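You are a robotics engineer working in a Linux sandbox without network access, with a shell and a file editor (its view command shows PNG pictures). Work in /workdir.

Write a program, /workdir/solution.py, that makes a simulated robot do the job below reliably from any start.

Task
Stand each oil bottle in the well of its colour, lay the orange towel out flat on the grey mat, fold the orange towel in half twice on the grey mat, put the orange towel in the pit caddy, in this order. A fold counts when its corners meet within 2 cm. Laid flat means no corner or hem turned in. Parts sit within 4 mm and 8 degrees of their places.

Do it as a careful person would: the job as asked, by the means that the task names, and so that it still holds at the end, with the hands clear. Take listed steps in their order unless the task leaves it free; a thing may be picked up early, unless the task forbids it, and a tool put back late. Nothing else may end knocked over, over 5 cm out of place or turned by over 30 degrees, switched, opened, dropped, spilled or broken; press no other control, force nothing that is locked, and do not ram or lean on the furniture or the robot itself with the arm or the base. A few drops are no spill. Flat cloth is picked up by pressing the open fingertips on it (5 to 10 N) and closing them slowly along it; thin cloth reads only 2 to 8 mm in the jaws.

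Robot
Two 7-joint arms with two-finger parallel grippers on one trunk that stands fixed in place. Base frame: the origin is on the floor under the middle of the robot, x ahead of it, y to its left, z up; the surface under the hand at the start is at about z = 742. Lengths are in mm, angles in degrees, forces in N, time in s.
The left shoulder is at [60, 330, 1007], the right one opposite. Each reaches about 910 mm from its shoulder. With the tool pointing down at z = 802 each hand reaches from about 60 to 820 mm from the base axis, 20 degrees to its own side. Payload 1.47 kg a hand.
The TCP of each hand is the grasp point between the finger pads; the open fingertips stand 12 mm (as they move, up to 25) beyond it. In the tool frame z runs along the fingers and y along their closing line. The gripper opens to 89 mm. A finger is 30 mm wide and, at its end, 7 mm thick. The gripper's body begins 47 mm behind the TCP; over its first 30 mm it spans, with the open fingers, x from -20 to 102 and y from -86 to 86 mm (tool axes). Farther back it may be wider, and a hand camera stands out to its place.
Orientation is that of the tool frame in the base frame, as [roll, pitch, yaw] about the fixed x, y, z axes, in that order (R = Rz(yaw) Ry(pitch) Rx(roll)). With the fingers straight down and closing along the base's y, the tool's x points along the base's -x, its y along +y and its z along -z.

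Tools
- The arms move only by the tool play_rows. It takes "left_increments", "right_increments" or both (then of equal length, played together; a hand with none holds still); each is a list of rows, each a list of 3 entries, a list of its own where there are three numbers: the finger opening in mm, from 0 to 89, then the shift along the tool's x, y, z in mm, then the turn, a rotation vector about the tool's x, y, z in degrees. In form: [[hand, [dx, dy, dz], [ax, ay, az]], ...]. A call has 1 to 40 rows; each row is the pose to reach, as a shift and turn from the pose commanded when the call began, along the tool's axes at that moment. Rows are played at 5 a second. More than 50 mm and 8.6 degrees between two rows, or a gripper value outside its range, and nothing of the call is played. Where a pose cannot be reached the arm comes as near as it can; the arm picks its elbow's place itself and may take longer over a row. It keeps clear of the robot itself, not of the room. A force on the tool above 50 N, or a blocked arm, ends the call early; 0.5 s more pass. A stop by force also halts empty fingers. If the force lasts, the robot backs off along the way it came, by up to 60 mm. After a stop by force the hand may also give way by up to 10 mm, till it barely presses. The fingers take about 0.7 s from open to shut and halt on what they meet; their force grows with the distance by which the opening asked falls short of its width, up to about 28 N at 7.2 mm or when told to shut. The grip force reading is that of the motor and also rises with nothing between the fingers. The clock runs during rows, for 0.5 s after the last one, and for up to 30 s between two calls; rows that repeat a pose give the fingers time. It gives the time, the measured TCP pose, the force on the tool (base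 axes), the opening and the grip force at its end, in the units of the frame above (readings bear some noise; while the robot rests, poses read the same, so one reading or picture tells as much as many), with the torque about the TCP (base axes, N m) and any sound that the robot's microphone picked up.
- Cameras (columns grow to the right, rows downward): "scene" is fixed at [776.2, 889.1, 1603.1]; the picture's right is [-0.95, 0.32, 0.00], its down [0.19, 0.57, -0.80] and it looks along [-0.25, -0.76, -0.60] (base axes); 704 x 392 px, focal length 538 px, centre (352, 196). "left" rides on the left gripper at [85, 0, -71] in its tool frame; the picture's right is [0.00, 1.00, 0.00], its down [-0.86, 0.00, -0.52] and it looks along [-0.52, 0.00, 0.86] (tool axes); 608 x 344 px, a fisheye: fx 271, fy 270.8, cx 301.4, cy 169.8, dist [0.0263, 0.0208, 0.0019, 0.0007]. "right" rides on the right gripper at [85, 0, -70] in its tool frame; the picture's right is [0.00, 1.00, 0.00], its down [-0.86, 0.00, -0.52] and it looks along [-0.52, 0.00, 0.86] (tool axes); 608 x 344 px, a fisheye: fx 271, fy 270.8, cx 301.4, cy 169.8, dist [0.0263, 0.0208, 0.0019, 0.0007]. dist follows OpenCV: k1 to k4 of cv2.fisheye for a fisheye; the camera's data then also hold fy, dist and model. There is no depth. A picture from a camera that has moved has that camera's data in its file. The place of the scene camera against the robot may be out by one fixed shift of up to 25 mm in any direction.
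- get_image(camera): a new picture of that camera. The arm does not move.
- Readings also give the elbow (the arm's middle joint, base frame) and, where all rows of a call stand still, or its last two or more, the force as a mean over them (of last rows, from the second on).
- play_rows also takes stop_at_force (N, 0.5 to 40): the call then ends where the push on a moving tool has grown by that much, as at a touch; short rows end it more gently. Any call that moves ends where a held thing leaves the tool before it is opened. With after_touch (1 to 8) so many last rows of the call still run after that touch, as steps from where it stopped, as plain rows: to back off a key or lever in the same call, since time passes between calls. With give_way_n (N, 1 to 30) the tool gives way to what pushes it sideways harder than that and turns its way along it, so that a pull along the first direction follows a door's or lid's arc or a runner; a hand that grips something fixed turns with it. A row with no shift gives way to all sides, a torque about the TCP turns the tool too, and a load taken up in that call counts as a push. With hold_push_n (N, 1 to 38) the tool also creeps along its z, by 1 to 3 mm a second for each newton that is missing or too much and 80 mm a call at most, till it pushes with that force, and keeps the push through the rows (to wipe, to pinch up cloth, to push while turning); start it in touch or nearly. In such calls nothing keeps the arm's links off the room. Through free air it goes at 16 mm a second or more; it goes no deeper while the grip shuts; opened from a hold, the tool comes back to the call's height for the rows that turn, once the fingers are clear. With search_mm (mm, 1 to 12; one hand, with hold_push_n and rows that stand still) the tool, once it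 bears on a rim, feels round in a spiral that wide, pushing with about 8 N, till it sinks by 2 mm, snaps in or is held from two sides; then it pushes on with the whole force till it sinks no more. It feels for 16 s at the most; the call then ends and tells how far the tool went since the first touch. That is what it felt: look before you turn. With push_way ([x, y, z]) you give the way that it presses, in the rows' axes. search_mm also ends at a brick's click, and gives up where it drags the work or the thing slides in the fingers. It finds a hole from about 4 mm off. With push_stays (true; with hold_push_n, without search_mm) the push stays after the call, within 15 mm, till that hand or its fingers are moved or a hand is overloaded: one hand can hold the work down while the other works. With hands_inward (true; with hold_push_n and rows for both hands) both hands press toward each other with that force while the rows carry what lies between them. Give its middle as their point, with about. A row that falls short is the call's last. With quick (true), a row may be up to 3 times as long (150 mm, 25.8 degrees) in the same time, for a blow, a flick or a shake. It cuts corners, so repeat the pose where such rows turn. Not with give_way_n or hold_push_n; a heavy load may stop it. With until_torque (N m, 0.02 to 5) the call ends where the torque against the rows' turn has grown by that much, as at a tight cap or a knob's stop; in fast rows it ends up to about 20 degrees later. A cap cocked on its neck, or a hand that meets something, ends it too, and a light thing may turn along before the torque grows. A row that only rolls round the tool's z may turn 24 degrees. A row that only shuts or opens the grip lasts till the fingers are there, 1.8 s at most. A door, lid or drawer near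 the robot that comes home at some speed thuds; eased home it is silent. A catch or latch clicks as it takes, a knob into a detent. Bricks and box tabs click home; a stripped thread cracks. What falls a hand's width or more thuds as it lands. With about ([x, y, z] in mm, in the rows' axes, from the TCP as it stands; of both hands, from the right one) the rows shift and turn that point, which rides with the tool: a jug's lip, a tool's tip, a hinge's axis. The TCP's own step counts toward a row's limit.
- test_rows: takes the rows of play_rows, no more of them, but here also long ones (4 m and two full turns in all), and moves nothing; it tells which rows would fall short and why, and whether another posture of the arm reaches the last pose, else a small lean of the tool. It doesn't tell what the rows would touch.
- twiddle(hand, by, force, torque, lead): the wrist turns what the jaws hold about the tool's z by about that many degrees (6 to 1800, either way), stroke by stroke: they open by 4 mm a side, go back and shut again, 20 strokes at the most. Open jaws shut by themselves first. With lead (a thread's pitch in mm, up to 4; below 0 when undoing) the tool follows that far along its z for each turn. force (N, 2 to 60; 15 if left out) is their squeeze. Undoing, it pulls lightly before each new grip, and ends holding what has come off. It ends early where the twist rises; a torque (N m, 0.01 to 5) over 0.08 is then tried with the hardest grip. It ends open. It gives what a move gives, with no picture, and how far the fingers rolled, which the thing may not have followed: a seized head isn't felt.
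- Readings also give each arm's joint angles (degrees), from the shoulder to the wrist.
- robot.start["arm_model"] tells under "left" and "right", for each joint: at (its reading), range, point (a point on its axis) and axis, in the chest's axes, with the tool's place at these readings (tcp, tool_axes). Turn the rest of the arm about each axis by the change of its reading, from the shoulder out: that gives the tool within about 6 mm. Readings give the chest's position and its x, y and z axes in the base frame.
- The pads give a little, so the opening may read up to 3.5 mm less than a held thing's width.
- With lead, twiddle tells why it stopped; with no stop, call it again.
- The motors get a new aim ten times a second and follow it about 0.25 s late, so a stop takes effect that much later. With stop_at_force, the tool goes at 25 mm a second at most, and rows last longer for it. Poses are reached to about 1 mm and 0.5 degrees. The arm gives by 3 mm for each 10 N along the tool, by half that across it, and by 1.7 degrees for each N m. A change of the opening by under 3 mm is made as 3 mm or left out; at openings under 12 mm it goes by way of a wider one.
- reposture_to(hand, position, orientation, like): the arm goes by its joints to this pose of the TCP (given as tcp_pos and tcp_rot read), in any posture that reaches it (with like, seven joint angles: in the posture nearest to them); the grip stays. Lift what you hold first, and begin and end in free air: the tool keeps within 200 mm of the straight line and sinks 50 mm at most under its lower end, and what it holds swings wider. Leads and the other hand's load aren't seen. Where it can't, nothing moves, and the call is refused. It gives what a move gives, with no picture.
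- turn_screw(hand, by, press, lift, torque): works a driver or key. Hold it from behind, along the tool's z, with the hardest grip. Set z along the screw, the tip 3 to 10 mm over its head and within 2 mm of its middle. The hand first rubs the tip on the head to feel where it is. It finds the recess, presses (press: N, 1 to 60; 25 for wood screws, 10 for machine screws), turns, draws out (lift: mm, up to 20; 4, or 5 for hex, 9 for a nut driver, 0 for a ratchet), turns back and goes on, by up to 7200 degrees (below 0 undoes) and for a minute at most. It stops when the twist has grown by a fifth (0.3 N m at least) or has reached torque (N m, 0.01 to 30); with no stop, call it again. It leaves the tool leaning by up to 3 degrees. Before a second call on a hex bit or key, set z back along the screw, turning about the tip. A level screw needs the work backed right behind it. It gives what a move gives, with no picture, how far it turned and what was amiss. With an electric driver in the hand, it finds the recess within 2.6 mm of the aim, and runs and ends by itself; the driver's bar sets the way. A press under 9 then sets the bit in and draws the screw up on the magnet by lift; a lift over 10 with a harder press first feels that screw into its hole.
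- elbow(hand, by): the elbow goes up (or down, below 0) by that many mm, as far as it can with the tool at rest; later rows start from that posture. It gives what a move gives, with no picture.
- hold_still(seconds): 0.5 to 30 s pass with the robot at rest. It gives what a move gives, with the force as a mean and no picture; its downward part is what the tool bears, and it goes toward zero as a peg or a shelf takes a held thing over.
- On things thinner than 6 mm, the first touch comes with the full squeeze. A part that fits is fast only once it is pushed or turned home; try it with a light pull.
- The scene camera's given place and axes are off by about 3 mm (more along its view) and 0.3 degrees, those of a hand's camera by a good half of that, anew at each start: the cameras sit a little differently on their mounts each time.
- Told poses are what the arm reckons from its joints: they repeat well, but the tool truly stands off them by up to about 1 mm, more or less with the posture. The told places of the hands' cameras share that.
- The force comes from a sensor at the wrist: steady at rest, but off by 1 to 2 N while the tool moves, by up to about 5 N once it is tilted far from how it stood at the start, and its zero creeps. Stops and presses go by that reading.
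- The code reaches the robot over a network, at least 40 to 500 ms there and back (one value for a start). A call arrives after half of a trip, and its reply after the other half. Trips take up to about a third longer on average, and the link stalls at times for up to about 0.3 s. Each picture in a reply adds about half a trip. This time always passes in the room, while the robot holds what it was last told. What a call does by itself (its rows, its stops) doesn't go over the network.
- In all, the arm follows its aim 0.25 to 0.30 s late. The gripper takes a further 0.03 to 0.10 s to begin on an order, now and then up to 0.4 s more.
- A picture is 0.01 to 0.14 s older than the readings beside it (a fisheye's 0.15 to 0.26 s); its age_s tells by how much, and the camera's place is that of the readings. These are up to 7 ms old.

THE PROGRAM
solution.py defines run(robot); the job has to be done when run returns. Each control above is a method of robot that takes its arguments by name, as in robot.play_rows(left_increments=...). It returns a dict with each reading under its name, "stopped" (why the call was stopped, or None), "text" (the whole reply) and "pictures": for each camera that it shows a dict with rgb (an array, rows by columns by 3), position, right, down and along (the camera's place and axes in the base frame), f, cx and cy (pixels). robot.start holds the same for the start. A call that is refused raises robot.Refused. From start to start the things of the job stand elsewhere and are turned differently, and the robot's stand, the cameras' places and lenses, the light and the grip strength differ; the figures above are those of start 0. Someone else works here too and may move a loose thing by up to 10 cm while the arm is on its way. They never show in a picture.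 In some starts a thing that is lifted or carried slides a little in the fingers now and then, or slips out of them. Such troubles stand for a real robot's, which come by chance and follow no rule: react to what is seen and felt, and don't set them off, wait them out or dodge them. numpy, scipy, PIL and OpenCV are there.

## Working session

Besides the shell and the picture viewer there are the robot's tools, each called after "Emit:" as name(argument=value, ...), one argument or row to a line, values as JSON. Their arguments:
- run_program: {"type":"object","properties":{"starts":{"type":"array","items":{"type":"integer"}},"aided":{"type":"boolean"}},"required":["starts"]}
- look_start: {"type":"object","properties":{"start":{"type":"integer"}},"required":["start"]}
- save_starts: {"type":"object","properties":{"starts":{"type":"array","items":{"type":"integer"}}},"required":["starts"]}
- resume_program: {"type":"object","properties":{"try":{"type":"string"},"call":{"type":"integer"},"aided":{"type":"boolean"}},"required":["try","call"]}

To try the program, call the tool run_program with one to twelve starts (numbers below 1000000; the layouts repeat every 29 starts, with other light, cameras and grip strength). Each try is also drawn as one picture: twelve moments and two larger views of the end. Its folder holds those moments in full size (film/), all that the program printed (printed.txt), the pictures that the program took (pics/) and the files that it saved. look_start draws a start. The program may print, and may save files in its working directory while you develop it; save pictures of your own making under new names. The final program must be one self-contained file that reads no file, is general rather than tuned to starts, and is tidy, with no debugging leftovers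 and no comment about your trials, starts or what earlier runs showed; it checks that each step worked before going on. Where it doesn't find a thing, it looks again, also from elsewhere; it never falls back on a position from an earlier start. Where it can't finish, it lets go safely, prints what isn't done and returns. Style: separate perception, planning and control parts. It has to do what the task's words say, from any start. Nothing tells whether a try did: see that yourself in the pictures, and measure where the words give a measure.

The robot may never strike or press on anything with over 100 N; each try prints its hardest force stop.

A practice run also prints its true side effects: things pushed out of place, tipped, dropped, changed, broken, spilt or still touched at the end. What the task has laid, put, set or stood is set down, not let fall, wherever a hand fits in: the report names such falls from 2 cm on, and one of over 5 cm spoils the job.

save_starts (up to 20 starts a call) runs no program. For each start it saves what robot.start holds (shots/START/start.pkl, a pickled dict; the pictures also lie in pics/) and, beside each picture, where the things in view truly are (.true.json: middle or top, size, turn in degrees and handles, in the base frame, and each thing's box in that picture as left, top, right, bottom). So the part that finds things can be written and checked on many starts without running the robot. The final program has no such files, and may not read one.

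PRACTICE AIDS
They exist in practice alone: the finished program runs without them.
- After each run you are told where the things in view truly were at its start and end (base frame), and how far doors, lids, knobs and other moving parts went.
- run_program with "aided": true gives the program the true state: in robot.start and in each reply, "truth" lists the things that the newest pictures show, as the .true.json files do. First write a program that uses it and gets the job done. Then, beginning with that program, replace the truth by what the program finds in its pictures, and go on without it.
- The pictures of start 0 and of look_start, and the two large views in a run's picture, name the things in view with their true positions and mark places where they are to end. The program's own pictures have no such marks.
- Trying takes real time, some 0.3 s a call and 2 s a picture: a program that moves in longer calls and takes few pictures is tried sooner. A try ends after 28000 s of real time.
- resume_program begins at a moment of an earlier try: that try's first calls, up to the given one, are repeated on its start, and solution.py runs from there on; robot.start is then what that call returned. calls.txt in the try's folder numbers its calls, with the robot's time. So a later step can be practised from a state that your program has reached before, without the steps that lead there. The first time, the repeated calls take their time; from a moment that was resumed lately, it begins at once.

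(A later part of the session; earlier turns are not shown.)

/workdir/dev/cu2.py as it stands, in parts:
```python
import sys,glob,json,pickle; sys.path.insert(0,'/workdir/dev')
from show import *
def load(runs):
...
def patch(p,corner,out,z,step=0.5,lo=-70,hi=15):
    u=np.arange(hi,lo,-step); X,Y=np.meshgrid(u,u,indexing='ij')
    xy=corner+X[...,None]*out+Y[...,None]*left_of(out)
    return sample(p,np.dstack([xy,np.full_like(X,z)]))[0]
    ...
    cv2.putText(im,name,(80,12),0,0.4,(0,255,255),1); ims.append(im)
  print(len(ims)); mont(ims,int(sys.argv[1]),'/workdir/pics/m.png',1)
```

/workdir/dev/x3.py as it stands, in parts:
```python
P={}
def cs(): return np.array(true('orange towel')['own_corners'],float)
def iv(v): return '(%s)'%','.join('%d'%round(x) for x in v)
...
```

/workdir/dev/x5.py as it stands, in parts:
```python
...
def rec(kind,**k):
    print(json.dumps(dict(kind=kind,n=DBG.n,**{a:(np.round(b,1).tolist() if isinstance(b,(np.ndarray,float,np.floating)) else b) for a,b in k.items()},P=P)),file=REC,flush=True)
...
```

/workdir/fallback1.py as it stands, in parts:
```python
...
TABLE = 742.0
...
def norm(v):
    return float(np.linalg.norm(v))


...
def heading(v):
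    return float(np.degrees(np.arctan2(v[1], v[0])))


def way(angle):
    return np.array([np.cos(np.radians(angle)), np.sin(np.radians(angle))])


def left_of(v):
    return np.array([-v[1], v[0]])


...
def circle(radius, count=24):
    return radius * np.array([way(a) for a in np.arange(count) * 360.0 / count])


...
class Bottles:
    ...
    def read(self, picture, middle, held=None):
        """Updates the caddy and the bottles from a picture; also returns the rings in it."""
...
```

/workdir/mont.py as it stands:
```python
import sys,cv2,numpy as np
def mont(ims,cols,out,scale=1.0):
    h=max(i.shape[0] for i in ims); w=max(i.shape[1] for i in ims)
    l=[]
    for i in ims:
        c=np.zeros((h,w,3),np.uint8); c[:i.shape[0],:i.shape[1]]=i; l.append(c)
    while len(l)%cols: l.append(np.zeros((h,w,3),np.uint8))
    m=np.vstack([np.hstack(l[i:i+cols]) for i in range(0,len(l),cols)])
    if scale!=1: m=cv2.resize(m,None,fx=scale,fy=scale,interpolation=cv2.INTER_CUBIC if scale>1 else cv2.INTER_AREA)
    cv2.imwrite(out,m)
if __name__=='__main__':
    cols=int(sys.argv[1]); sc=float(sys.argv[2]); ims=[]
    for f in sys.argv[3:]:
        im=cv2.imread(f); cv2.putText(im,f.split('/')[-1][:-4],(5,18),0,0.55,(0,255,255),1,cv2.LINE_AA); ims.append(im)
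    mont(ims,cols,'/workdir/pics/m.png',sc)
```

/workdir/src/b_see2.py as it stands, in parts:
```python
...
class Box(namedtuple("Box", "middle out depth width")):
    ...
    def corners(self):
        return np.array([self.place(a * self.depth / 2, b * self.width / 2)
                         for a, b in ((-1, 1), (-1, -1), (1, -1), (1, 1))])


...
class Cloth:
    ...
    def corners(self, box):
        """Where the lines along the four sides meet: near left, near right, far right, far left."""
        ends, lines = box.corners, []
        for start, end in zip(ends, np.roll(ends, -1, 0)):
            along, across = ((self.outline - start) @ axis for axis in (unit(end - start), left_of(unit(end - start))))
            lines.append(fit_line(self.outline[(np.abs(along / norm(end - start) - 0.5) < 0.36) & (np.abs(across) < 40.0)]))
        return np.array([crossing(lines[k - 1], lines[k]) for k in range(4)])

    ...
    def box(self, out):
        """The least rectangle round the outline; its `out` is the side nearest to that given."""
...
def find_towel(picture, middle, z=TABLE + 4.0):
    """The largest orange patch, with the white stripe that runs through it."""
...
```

```bash
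cd /workdir
cat > dev/pk2.py <<'E'
import sys; sys.path.insert(0,'/workdir/dev')
from cu2 import *
ims=[]
for spec in sys.argv[2:]:
    run,ns=spec.split(':'); 
    for n in ns.split(','):
        f=glob.glob(f'/workdir/runs/{run}/v_{int(n):02d}_*')[0]; d=pickle.load(open(f,'rb')); p=d['pic']
        c=np.array([t for t in d['truth'] if t['name']=='orange towel'][0]['own_corners']); m=np.array([t for t in d['truth'] if t['name']=='orange towel'][0]['middle'])[:2]
        cl=find_towel(p,m,TABLE+14); k=np.median(c[:,:2],0); out=way(heading(k-m)-37); b=cl.box(out); out=b.out
        im=patch(p,k,out,TABLE+16,0.8,-220,25)[...,::-1][:,:240]; im=np.uint8(np.clip(im*230/np.percentile(im,99),0,255)).copy()
        for q in c:
            v=(q[:2]-k)@np.array([out,left_of(out)]).T; z=q[2]; q=(int((25-v[1])/.8),int((25-v[0])/.8)); cv2.circle(im,q,1,(255,0,0),-1)
        cv2.putText(im,f'{run[-6:]} {n} {b.depth:.0f}x{b.width:.0f} {cl.area/b.depth/b.width:.2f}',(50,12),0,0.4,(0,255,255),1); ims.append(im)
mont(ims,int(sys.argv[1]),'/workdir/pics/m.png',1)
E
python dev/pk2.py 6 087_start467853:45,46,31 082_start56639:28,29 082_start823078:28,29 087_start977820:46,47 087_start575951:29,30,43 087_start880499:38,39,35 087_start883704:49,35 087_start755787:54; grep -h -B3 -A12 "^pic 30" runs/087_start461150/log.txt | cut -c1-170 | tail -14
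```

```text
   . 339.5 play l7 [680.1, 108.7, 946.0] F[-0.4, -0.4, -0.6] w88.8/0.1 q[6, 24, 15, 97, -9, 38, 6] e[222, 298, 1254]   
pic 30 left [[573, -36, 762], [571, -35, 744], [579, -26, 749], [579, -19, 757]] 0.28
   . 342.7 play l11 [568.1, -49.7, 917.1] F[-0.9, -0.3, -0.4] w66.0/0.0 q[19, 48, 29, 59, -13, 86, -42] e[286, 226, 1168] r11 [399.9, -450.3, 1080.6] F[0.1, 0.4, -0.1] w8
   . 343.9 play l3 [568.7, -49.2, 827.2] F[-0.1, -0.5, 0.0] w66.0/0.1 q[18, 52, 27, 68, -14, 74, -42] e[299, 227, 1153]   
   . 347.3 play l15 [569.3, -48.4, 769.0] F[-0.2, -0.7, 1.7] w66.4/0.7 q[18, 56, 26, 69, -15, 68, -43] e[309, 224, 1130] {'stop_at_force': 2.5} stopped in row 14 (left ha
   . 348.9 play l5 [570.0, -48.4, 766.7] F[-0.1, 1.9, 11.1] w68.0/4.4 q[18, 56, 26, 70, -16, 66, -42] e[308, 225, 1131] {'hold_push_n': 12.0}  
   . 352.0 play l10 [546.9, -51.9, 774.4] F[2.0, 0.2, 11.4] w15.9/16.5 q[17, 58, 28, 66, -11, 74, -44] e[314, 226, 1123] {'hold_push_n': 12.0}  
   . 353.3 play l4 [533.8, -56.5, 826.9] F[-0.9, -0.6, -0.9] w15.2/14.8 q[18, 53, 29, 65, -10, 80, -43] e[302, 225, 1145]   
   !! off left [-4.2, -0.1, -8.7] 0.7 stretch 607 roll -46
   . 354.9 play l5 [499.8, -73.0, 901.3] F[-0.6, -0.5, -1.1] w15.6/14.1 q[18, 40, 31, 75, -9, 78, -38] e[265, 235, 1201]   
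   . 356.9 play l7 [439.3, -99.5, 1007.7] F[-0.4, -0.5, -0.7] w15.6/15.2 q[22, 22, 33, 85, -12, 76, -28] e[189, 247, 1262]   
   . 358.6 play l5 [439.6, -99.9, 1101.5] F[-0.7, -0.6, -0.8] w15.6/15.5 q[26, 25, 33, 66, -13, 93, -29] e[192, 234, 1255]   
   . 364.2 play l24 [714.7, 89.7, 1101.0] F[-0.4, -0.2, -0.8] w12.4/4.1 q[19, 31, 3, 60, -2, 68, 100] e[243, 265, 1233]   
   . 366.4 play l3 [714.4, 89.3, 1101.3] F[-0.2, -0.5, -0.6] w55.5/0.1 q[18, 31, 3, 60, -2, 68, 99] e[244, 266, 1232] r3 [400.0, -450.4, 1080.6] F[0.2, 0.5, -0.2] w55.5/0Traceback (most recent call last):
  File "/workdir/dev/pk2.py", line 8, in <module>
    c=np.array([t for t in d['truth'] if t['name']=='orange towel'][0]['own_corners']); m=np.array([t for t in d['truth'] if t['name']=='orange towel'][0]['middle'])[:2]
                                                                                                   ~~~~~~~~~~~~~~~~~~~~~~~~~~~~~~~~~~~~~~~~~~~~~~~~~~~~~~~^^^^^^^^^^
KeyError: 'middle'
```

View /workdir/pics/m.png

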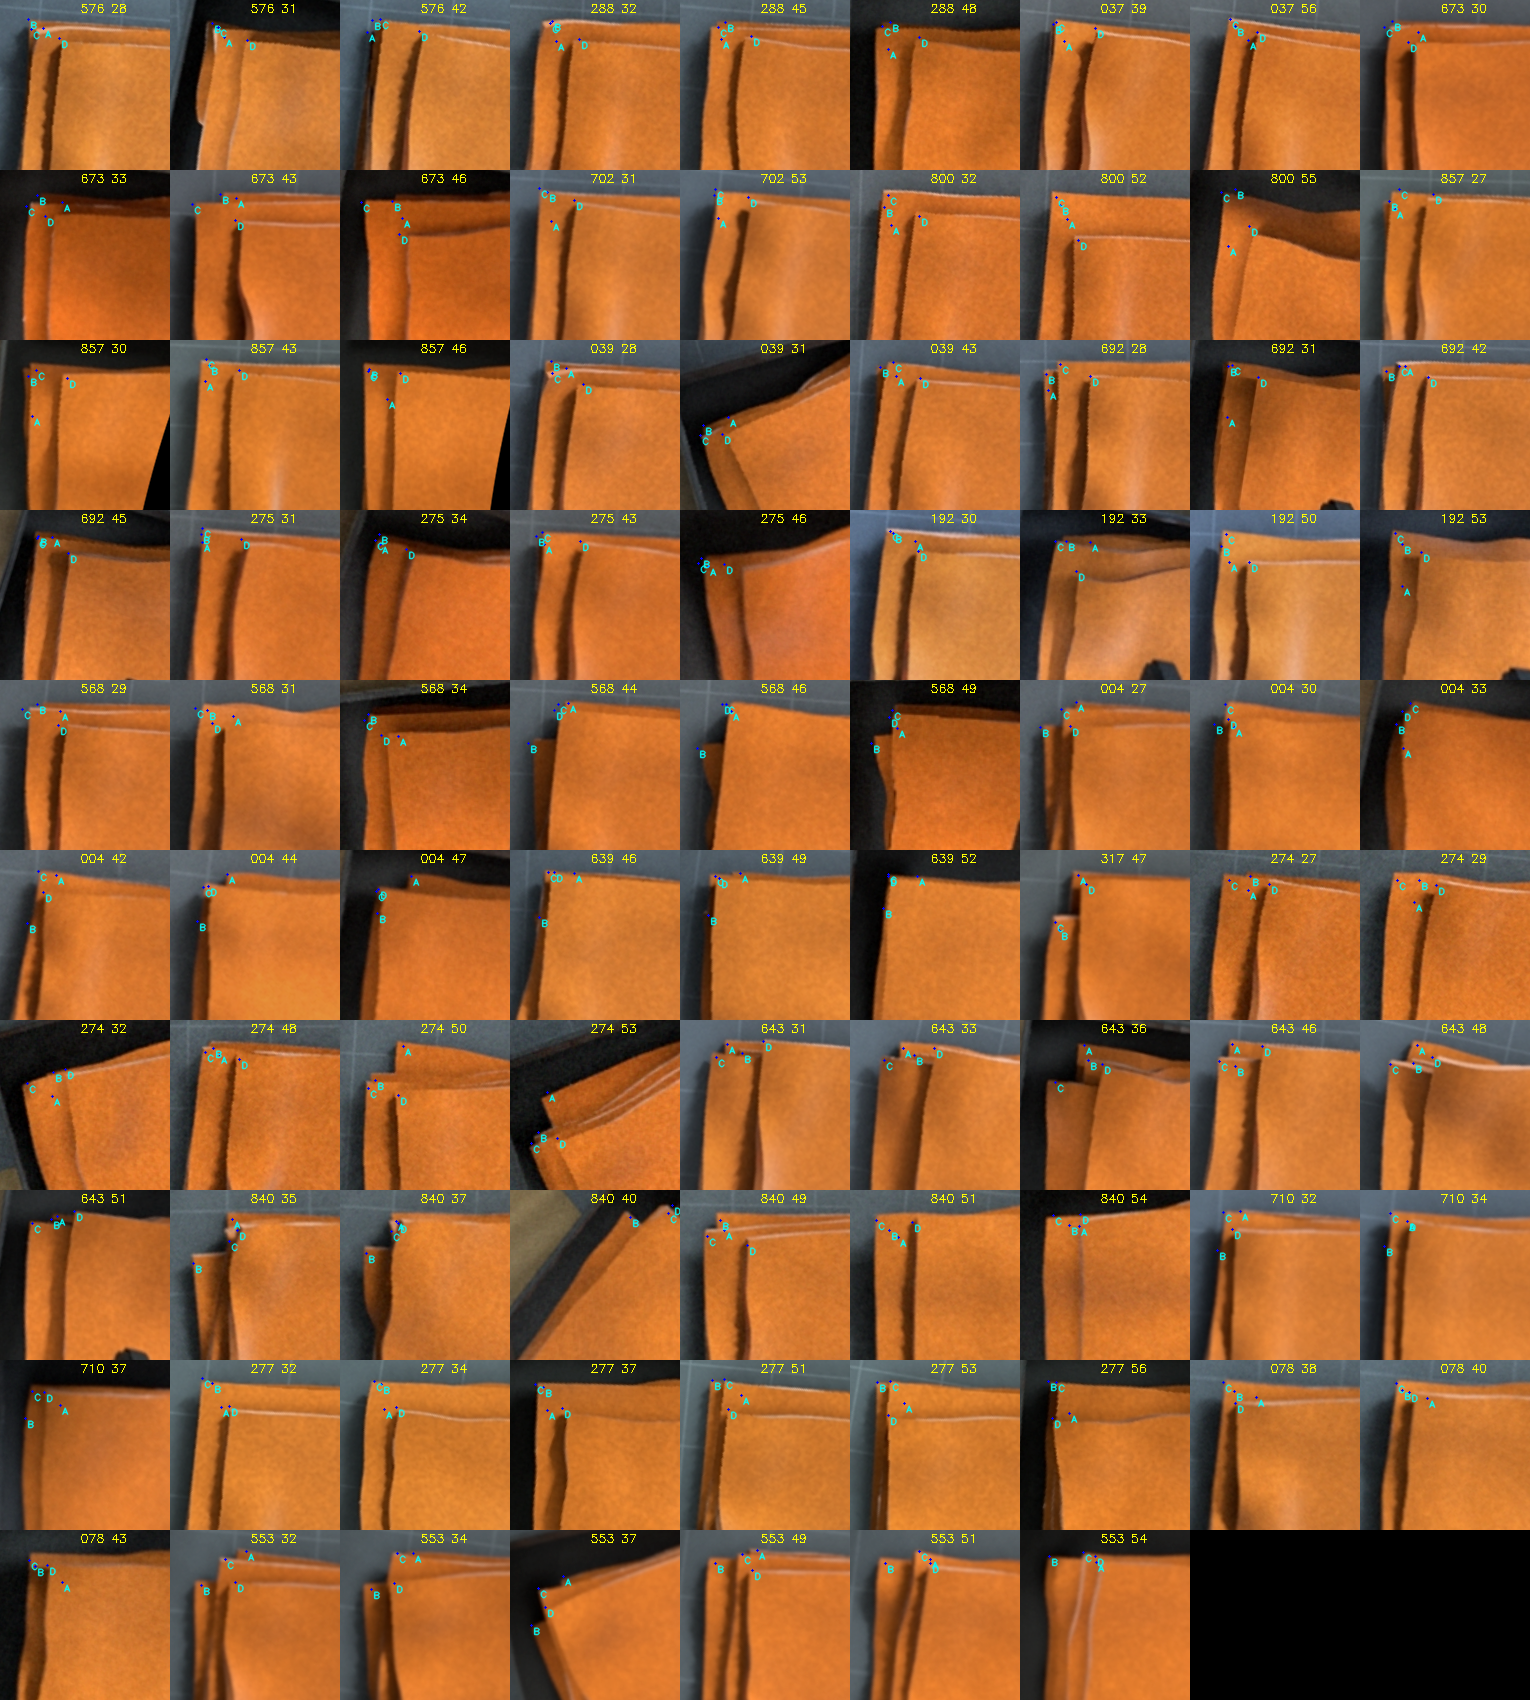

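```bash
cd /workdir
python - <<'E'
s=open('dev/pk2.py').read()
s=s.replace("m=np.array([t for t in d['truth'] if t['name']=='orange towel'][0]['middle'])[:2]","m=c[:,:2].mean(0)")
s=s.replace("cl=find_towel(p,m,TABLE+14);","cl=find_towel(p,m,TABLE+14); m=cl.middle;")
open('dev/pk2.py','w').write(s)
E
python dev/pk2.py 6 087_start467853:45,46,31 082_start56639:28,29 082_start823078:28,29 087_start977820:46,47 087_start575951:29,30,43 087_start880499:38,39,35 087_start883704:49,35 087_start755787:54
```

```text
(no output)
```

View /workdir/pics/m.png

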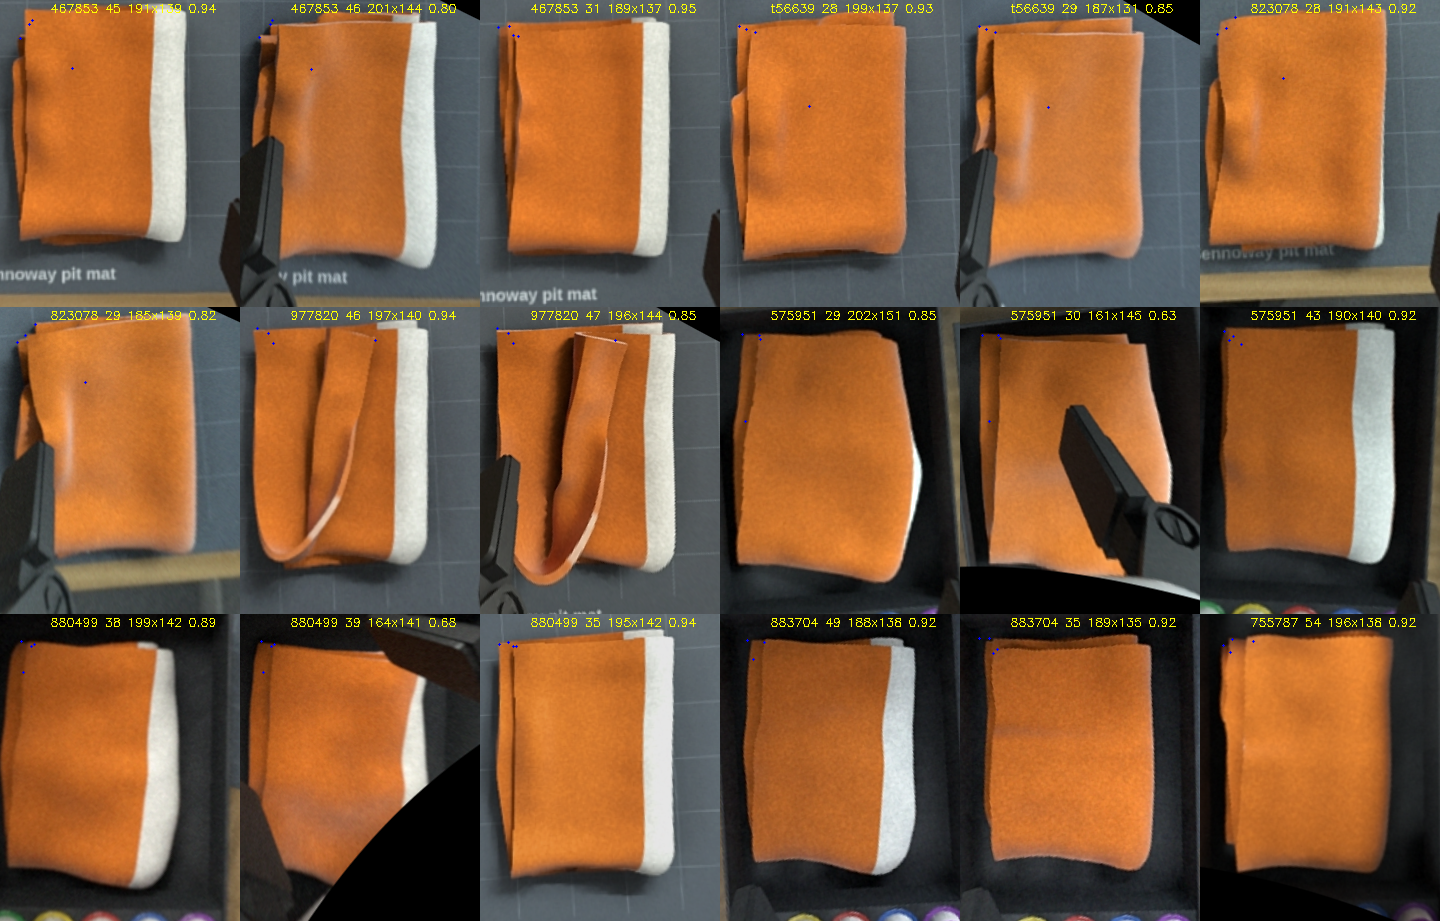

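```bash
cd /workdir
cat > dev/an9.py <<'E'
import sys,glob,json,pickle,re; sys.path.insert(0,'/workdir/dev')
from show import *
D=[]
for run in sys.argv[1:]:
  for f in sorted(glob.glob(f'/workdir/runs/{run}*/rec.txt')):
    R=[json.loads(l) for l in open(f)]
    for i,r in enumerate(R):
        if r['kind']!='one' or R[i-1]['kind']!='flat': continue
        fl=R[i-1]; c0=np.array(fl['c'])[:,:2]; c1=np.array(r['c'])[:,:2]
        pic=lambda n:pickle.load(open(glob.glob(f[:-7]+f"v_{n:02d}_*")[0],'rb'))['pic']
        c=find_towel(pic(fl['n']),c0.mean(0)); b0=c.box(way(0.)); q0=c.corners(b0)
        cl=find_towel(pic(r['n']),c1.mean(0)-[90,0],TABLE+6); box=cl.box(way(0.)); q=cl.corners(box); out=box.out; M=np.array([out,left_of(out)]).T
        ba,cd=(c1[1]-c1[0])@M,(c1[2]-c1[3])@M
        rel=(cl.outline-box.middle)@M
        def ext(xr,yr,ax):
            k=(rel[:,0]>xr[0])&(rel[:,0]<xr[1])&(rel[:,1]>yr[0])&(rel[:,1]<yr[1]); return np.median(rel[k,ax])
        wf=ext((50,80),(60,300),1)-ext((50,80),(-300,-60),1); wn=ext((-75,-45),(60,300),1)-ext((-75,-45),(-300,-60),1)
        dL=ext((30,300),(75,110),0)-ext((-300,-30),(75,110),0); dR=ext((30,300),(-110,-75),0)-ext((-300,-30),(-110,-75),0)
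        d=dict(BAx=ba[0],CDx=cd[0],dl=ba[1],dr=cd[1],far=norm(q[3]-q[2]),near=norm(q[0]-q[1]),L=norm(q[3]-q[0]),R=norm(q[2]-q[1]),wf=wf,wn=wn,dL=dL,dR=dR,fill=cl.area/box.depth/box.width,bd=box.depth,bw=box.width)
        D.append(d)
pickle.dump(D,open('/tmp/an9.pkl','wb'))
E
python dev/an9.py 080 082 087; python - <<'E'
import pickle,numpy as np
D=pickle.load(open('/tmp/an9.pkl','rb'))
for d in sorted(D,key=lambda d:d['BAx']): print(' '.join(f'{k} {v:.0f}' if k!='fill' else f'{v:.2f}' for k,v in d.items() if k not in('wf','wn','bd','bw','dr')))
G={k:np.array([d[k] for d in D],float) for k in D[0]}; G['abs']=np.abs
def reg(y,xs):
    Y=eval(y,{},G); X=np.column_stack([eval(x,{},G) for x in xs]+[np.ones(len(Y))]); c=np.linalg.lstsq(X,Y,rcond=None)[0]; e=Y-X@c
    s=np.sqrt(e@e/(len(Y)-X.shape[1])); se=s*np.sqrt(np.diag(np.linalg.pinv(X.T@X)))
    print(y,'=',' '.join(f'{a:+.2f}({b:.2f})*{x}' for a,b,x in zip(c,se,xs+['1'])),f' sd {s:.1f} (raw {Y.std():.1f}) n {len(Y)}')
reg('abs(dl)',['far-257']); reg('abs(dl)',['wf-257']); reg('abs(dl)',['wf-257','wn-257']); reg('abs(dl)',['bw-257']); reg('abs(BAx)',['L-186']); reg('abs(BAx)',['dL-186']); reg('abs(CDx)',['dR-186']); reg('abs(BAx)',['dL-186','dR-186'])
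E
```

```text
BAx -28 CDx -21 dl 7 far 270 near 261 L 198 R 195 dL 200 dR 196 0.96
BAx -26 CDx 7 dl 22 far 284 near 255 L 195 R 182 dL 197 dR 188 0.91
BAx -25 CDx -0 dl 14 far 270 near 255 L 198 R 176 dL 195 dR 181 0.92
BAx -24 CDx 16 dl 13 far 268 near 257 L 191 R 183 dL 195 dR 191 0.93
BAx -22 CDx 9 dl 15 far 272 near 257 L 191 R 185 dL 195 dR 190 0.93
BAx -22 CDx 12 dl 19 far 283 near 257 L 195 R 187 dL 197 dR 192 0.92
BAx -21 CDx 11 dl 18 far 273 near 255 L 189 R 185 dL 193 dR 190 0.94
BAx -21 CDx 12 dl 10 far 267 near 253 L 180 R 191 dL 189 dR 191 0.95
BAx -20 CDx 13 dl 20 far 280 near 257 L 183 R 193 dL 189 dR 191 0.94
BAx -14 CDx 10 dl 16 far 276 near 260 L 182 R 196 dL 185 dR 192 0.95
BAx -13 CDx 11 dl 15 far 275 near 265 L 182 R 191 dL 185 dR 190 0.95
BAx -12 CDx 4 dl 8 far 272 near 260 L 187 R 189 dL 181 dR 187 0.95
BAx -11 CDx 13 dl 19 far 281 near 260 L 177 R 196 dL 176 dR 191 0.93
BAx -11 CDx -7 dl -2 far 262 near 259 L 182 R 187 dL 184 dR 185 0.97
BAx -5 CDx 9 dl -3 far 261 near 260 L 183 R 187 dL 182 dR 186 0.97
BAx -4 CDx -7 dl -8 far 270 near 262 L 184 R 186 dL 185 dR 184 0.97
BAx -3 CDx 12 dl 8 far 267 near 260 L 188 R 193 dL 189 dR 192 0.97
BAx -2 CDx 10 dl 12 far 270 near 259 L 184 R 191 dL 183 dR 189 0.96
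BAx -1 CDx 8 dl 6 far 267 near 257 L 178 R 191 dL 180 dR 188 0.96
BAx 1 CDx 17 dl 12 far 267 near 259 L 184 R 196 dL 179 dR 192 0.96
BAx 2 CDx 10 dl 11 far 275 near 259 L 187 R 194 dL 186 dR 193 0.96
BAx 2 CDx 12 dl 9 far 271 near 258 L 190 R 193 dL 189 dR 191 0.97
BAx 2 CDx 9 dl 3 far 263 near 263 L 189 R 196 dL 187 dR 194 0.98
BAx 2 CDx 8 dl 3 far 262 near 258 L 187 R 191 dL 186 dR 189 0.97
BAx 2 CDx 9 dl 16 far 278 near 264 L 190 R 192 dL 190 dR 193 0.96
BAx 3 CDx -5 dl 4 far 265 near 252 L 188 R 180 dL 186 dR 176 0.96
BAx 3 CDx 10 dl 6 far 270 near 262 L 193 R 195 dL 193 dR 193 0.97
BAx 3 CDx 9 dl 9 far 269 near 256 L 190 R 193 dL 189 dR 190 0.97
BAx 3 CDx 14 dl 10 far 274 near 260 L 193 R 194 dL 192 dR 191 0.96
BAx 4 CDx 8 dl 7 far 270 near 260 L 190 R 189 dL 189 dR 189 0.97
BAx 4 CDx 13 dl 1 far 260 near 258 L 189 R 192 dL 188 dR 190 0.98
BAx 4 CDx 12 dl 8 far 267 near 255 L 189 R 190 dL 189 dR 190 0.97
BAx 4 CDx 9 dl 8 far 267 near 256 L 188 R 194 dL 189 dR 191 0.97
BAx 4 CDx 11 dl 4 far 260 near 258 L 191 R 192 dL 190 dR 191 0.97
BAx 4 CDx 7 dl 2 far 263 near 262 L 192 R 191 dL 191 dR 190 0.98
BAx 4 CDx 8 dl 2 far 266 near 265 L 190 R 191 dL 191 dR 192 0.97
BAx 4 CDx 9 dl 4 far 266 near 259 L 191 R 191 dL 189 dR 190 0.97
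BAx 4 CDx 2 dl 14 far 278 near 254 L 193 R 176 dL 189 dR 183 0.94
BAx 5 CDx 16 dl 16 far 277 near 256 L 190 R 188 dL 190 dR 188 0.96
BAx 5 CDx 10 dl 13 far 272 near 257 L 189 R 191 dL 190 dR 189 0.96
BAx 5 CDx 11 dl 8 far 273 near 262 L 194 R 191 dL 192 dR 191 0.97
BAx 5 CDx 12 dl 7 far 264 near 257 L 189 R 190 dL 187 dR 188 0.97
BAx 6 CDx 8 dl 0 far 259 near 259 L 189 R 190 dL 187 dR 188 0.98
BAx 6 CDx 12 dl 7 far 264 near 260 L 192 R 193 dL 191 dR 192 0.98
BAx 6 CDx 6 dl 6 far 264 near 260 L 191 R 189 dL 188 dR 188 0.97
BAx 6 CDx 16 dl 13 far 279 near 259 L 195 R 193 dL 195 dR 194 0.97
BAx 6 CDx 10 dl -2 far 262 near 257 L 190 R 191 dL 189 dR 191 0.97
BAx 6 CDx 6 dl 7 far 266 near 257 L 189 R 186 dL 186 dR 185 0.97
BAx 6 CDx 15 dl 15 far 272 near 256 L 189 R 184 dL 188 dR 186 0.96
BAx 7 CDx 8 dl 12 far 273 near 259 L 188 R 189 dL 188 dR 189 0.97
BAx 7 CDx 8 dl 6 far 264 near 261 L 195 R 191 dL 194 dR 189 0.98
BAx 7 CDx 8 dl -3 far 261 near 261 L 193 R 190 dL 189 dR 188 0.98
BAx 8 CDx 12 dl 13 far 272 near 258 L 189 R 188 dL 189 dR 189 0.97
BAx 8 CDx 14 dl 9 far 268 near 259 L 196 R 190 dL 192 dR 190 0.96
BAx 8 CDx 13 dl 1 far 261 near 258 L 193 R 192 dL 191 dR 192 0.98
BAx 8 CDx 24 dl 4 far 262 near 256 L 193 R 188 dL 191 dR 186 0.96
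BAx 8 CDx 15 dl 3 far 263 near 263 L 195 R 194 dL 194 dR 193 0.98
BAx 8 CDx 10 dl -2 far 262 near 261 L 193 R 194 dL 192 dR 193 0.97
BAx 8 CDx 9 dl 5 far 262 near 262 L 193 R 189 dL 190 dR 189 0.97
BAx 8 CDx 5 dl 4 far 262 near 261 L 193 R 189 dL 189 dR 189 0.97
BAx 8 CDx 11 dl 10 far 270 near 264 L 190 R 191 dL 189 dR 190 0.96
BAx 9 CDx 14 dl 4 far 262 near 259 L 190 R 188 dL 189 dR 186 0.97
BAx 9 CDx 11 dl 3 far 264 near 259 L 192 R 192 dL 191 dR 189 0.96
BAx 10 CDx 14 dl 3 far 263 near 263 L 192 R 192 dL 190 dR 191 0.97
BAx 10 CDx 8 dl 5 far 265 near 263 L 195 R 192 dL 193 dR 191 0.97
BAx 11 CDx 19 dl 5 far 263 near 259 L 188 R 191 dL 186 dR 190 0.98
BAx 13 CDx 14 dl 5 far 263 near 259 L 192 R 192 dL 191 dR 191 0.97
BAx 14 CDx 10 dl 2 far 265 near 260 L 194 R 192 dL 193 dR 192 0.98
BAx 19 CDx 11 dl 10 far 272 near 261 L 192 R 189 dL 193 dR 190 0.96
abs(dl) = +0.81(0.04)*far-257 -0.82(0.56)*1  sd 2.2 (raw 5.3) n 69
abs(dl) = +1.00(0.06)*wf-257 -0.71(0.61)*1  sd 2.4 (raw 5.3) n 69
abs(dl) = +1.12(0.06)*wf-257 -0.53(0.10)*wn-257 -0.32(0.52)*1  sd 2.0 (raw 5.3) n 69
abs(dl) = +1.08(0.07)*bw-257 -2.32(0.78)*1  sd 2.6 (raw 5.3) n 69
abs(BAx) = +0.30(0.19)*L-186 +7.50(1.06)*1  sd 6.7 (raw 6.7) n 69
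abs(BAx) = +0.77(0.17)*dL-186 +6.13(0.91)*1  sd 6.0 (raw 6.7) n 69
abs(CDx) = +0.58(0.14)*dR-186 +8.59(0.66)*1  sd 3.6 (raw 4.0) n 69
abs(BAx) = +0.79(0.18)*dL-186 -0.14(0.24)*dR-186 +6.53(1.15)*1  sd 6.0 (raw 6.7) n 69
```

```bash
cd /workdir; wc -l src/*.py dev/*.py | tail -60; cat final.sh build.sh; cat src/a_base.py
```

```text
    22 dev/e64.py
    30 dev/e65.py
    21 dev/e66.py
    10 dev/e67.py
    19 dev/e69.py
    31 dev/e7.py
    21 dev/e70.py
    22 dev/e71.py
    38 dev/e72.py
    31 dev/e73.py
     7 dev/e74.py
    23 dev/e75.py
    15 dev/e76.py
     7 dev/e77.py
     8 dev/e78.py
    23 dev/e8.py
    25 dev/e80.py
     9 dev/e81.py
    31 dev/e82.py
    24 dev/e84.py
     3 dev/e85.py
     5 dev/e86.py
    26 dev/e87.py
    20 dev/e9.py
     9 dev/edge.py
     6 dev/elb.py
     8 dev/ends.py
     8 dev/film.py
     1 dev/half.py
    15 dev/heaps.py
    41 dev/hook.py
    10 dev/lastn.py
    24 dev/lay.py
     1 dev/p.py
     9 dev/pk.py
    14 dev/pk2.py
    15 dev/pl.py
    10 dev/raw.py
    18 dev/rec.py
    13 dev/room.py
    13 dev/rooms.py
    15 dev/seq.py
    24 dev/show.py
    12 dev/sq.py
    16 dev/sw.py
     6 dev/tab.py
    19 dev/tint.py
    17 dev/tips.py
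    24 dev/top.py
     7 dev/vp.py
    26 dev/wide.py
    29 dev/x2.py
    21 dev/x3.py
    20 dev/x4.py
    10 dev/x5.py
    47 dev/x6.py
    13 dev/x7.py
    38 dev/x_common.py
    13 dev/zoom.py
  4443 total
# builds solution.py without development lines
cat src/a_base.py src/b*.py src/c*.py src/d*.py src/e*.py src/f*.py | grep -v '^ *dbg(' > solution.py
python -c "import ast;ast.parse(open('solution.py').read())"; grep -n "dbg\|DBG\|P\['" solution.py
cd /workdir; cat src/a_base.py src/b*.py src/c*.py src/d*.py src/e*.py "$@" > solution.py; python3 -m pyflakes solution.py 2>/dev/null | head; python3 -c "import ast;ast.parse(open('solution.py').read())"
"""Stands the oil bottles in their wells, spreads and folds the towel, and puts it in the caddy.

The file has five parts: geometry, perception, planning, control and the steps of the job.
Lengths are in mm, angles in degrees, forces in N; places are in the robot's base frame.
"""
from collections import namedtuple
from contextlib import suppress
from itertools import combinations, permutations, product

import cv2
import numpy as np
from scipy.spatial.transform import Rotation

# The robot
HANDS = ("left", "right")
SHOULDER = {"left": np.array([60.0, 330.0, 1007.0]), "right": np.array([60.0, -330.0, 1007.0])}
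WRIST_TO_TCP = 247.0
WRIST_OFFSET = 76.0
FULL_STRETCH = 640.0            # shoulder to wrist, with the elbow not quite straight
EASY_STRETCH = 625.0
ELBOW_ROOM = 300.0              # a wrist nearer to its shoulder drives the elbow back
CAMERA_IN_TOOL = np.array([85.0, 0.0, -71.0])
CLEAR_VIEW = 21.0               # from the tool's z to the middle of what the fingers leave free
TIP = 25.0                      # how far the nearly shut fingertips stand beyond the TCP
OPEN = 89.0

# The things
TABLE = 742.0
HUES = {"red": 4.0, "yellow": 54.0, "green": 135.0, "blue": 218.0, "purple": 283.0}
RIM = 776.5                     # height of the rings on the wells
WELL_PITCH = 35.5
WELLS_TO_TRAY = 135.0           # from the row of wells to the middle of the tray
CADDY_SIZE = (274.0, 184.0)
WELLS_TO_MIDDLE = 115.0
FLOOR = 744.5                   # floor of the tray and of the wells
BOTTLE_RADIUS = 13.0
BOTTLE_HEIGHT = 95.0
CAP_HEIGHT = 78.0               # middle of the cap over the bottle's foot
FOOT_HIDDEN = 1.3               # the foot's rounded edge looks this much farther off than it is
MAT_SIZE = np.array([494.0, 474.0])
TOWEL_LENGTH, TOWEL_WIDTH = 372.0, 257.0
CARRY = 1135.0                  # height of fingertips that carry the hanging towel
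FRONT = 45.0                    # how far behind the mat's front edge the towel is laid
WIDE_HOLD = 285.0               # hands farther apart than this don't hold a short hem
DIAGONAL_HOLD = 348.0           # nor, beyond this, a long one
RIGHT_LIMIT = -260.0            # other things lie to the right of this, from the mat's middle
WALL = -340.0                   # and the right elbow meets the wall here
MARGIN = 3.0                    # the towel's outline looks this much larger than it is
PACKET = np.array([194.0, 136.0])       # the towel, folded twice
BESIDE = 9.0                    # from an edge to the finger that is set down beside it
SCOOP = 8.0                     # how much further a hand leans as it shuts on an edge
GENTLE = 12.0                   # an opening that holds the packet without shifting its layers
CORNER_BITE = 57.0              # how much of the packet's edge the hand takes to carry it
TRAIL_SLANT = 30.0
TRAIL_SKEW = 25.0


# ======================================================================================
# Geometry
# ======================================================================================

Pose = namedtuple("Pose", "pos yaw lean grip")
Pose.__doc__ = """A pose of a hand: the tool points down with its camera toward the heading
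`yaw`; then the fingers swing out along the level vector `lean`, by its length in degrees."""


def pose_at(xy, z, yaw, grip, lean=(0.0, 0.0)):
    return Pose(np.array([xy[0], xy[1], z], float), float(yaw), np.array(lean, float), float(grip))


def norm(v):
    return float(np.linalg.norm(v))


def unit(v):
    return np.asarray(v, float) / max(norm(v), 1e-9)


def wrap(angle):
    return (angle + 180.0) % 360.0 - 180.0


def heading(v):
    return float(np.degrees(np.arctan2(v[1], v[0])))


def way(angle):
    return np.array([np.cos(np.radians(angle)), np.sin(np.radians(angle))])


def left_of(v):
    return np.array([-v[1], v[0]])


def swing(lean):
    return Rotation.from_rotvec([lean[1], -lean[0], 0.0], degrees=True)


def rotation(pose):
    return swing(pose.lean) * Rotation.from_euler("xyz", [180.0, 0.0, pose.yaw], degrees=True)


def pose_from(position, turn, grip):
    axis = turn.apply([0.0, 0.0, 1.0])
    lean = unit(axis[:2]) * np.degrees(np.arctan2(norm(axis[:2]), -axis[2]))
    yaw = heading((swing(lean).inv() * turn).apply([1.0, 0.0, 0.0]))
    return Pose(np.array(position, float), yaw, lean, grip)


def fingertip(pose):
    return pose.pos + rotation(pose).apply([0.0, 0.0, TIP])


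def by_fingertip(pose):
    """The pose that has its fingertips where the given one has its TCP."""
    return pose._replace(pos=2 * pose.pos - fingertip(pose))


def shifted(pose, xy=(0.0, 0.0), z=0.0):
    return pose._replace(pos=pose.pos + [xy[0], xy[1], z])


def project(picture, points):
    """Pixels (column, row) at which a hand camera shows points of the base frame."""
    d = np.asarray(points, float) - picture["position"]
    x, y, z = d @ picture["right"], d @ picture["down"], d @ picture["along"]
    r = np.maximum(np.hypot(x, y), 1e-9)
    angle = np.arctan2(r, z)
    k, a2 = picture["dist"], angle * angle
    scale = angle * (1 + a2 * (k[0] + a2 * (k[1] + a2 * (k[2] + a2 * k[3])))) / r
    return np.stack([picture["cx"] + picture["f"] * x * scale,
                     picture["cy"] + picture["fy"] * y * scale], -1)
```

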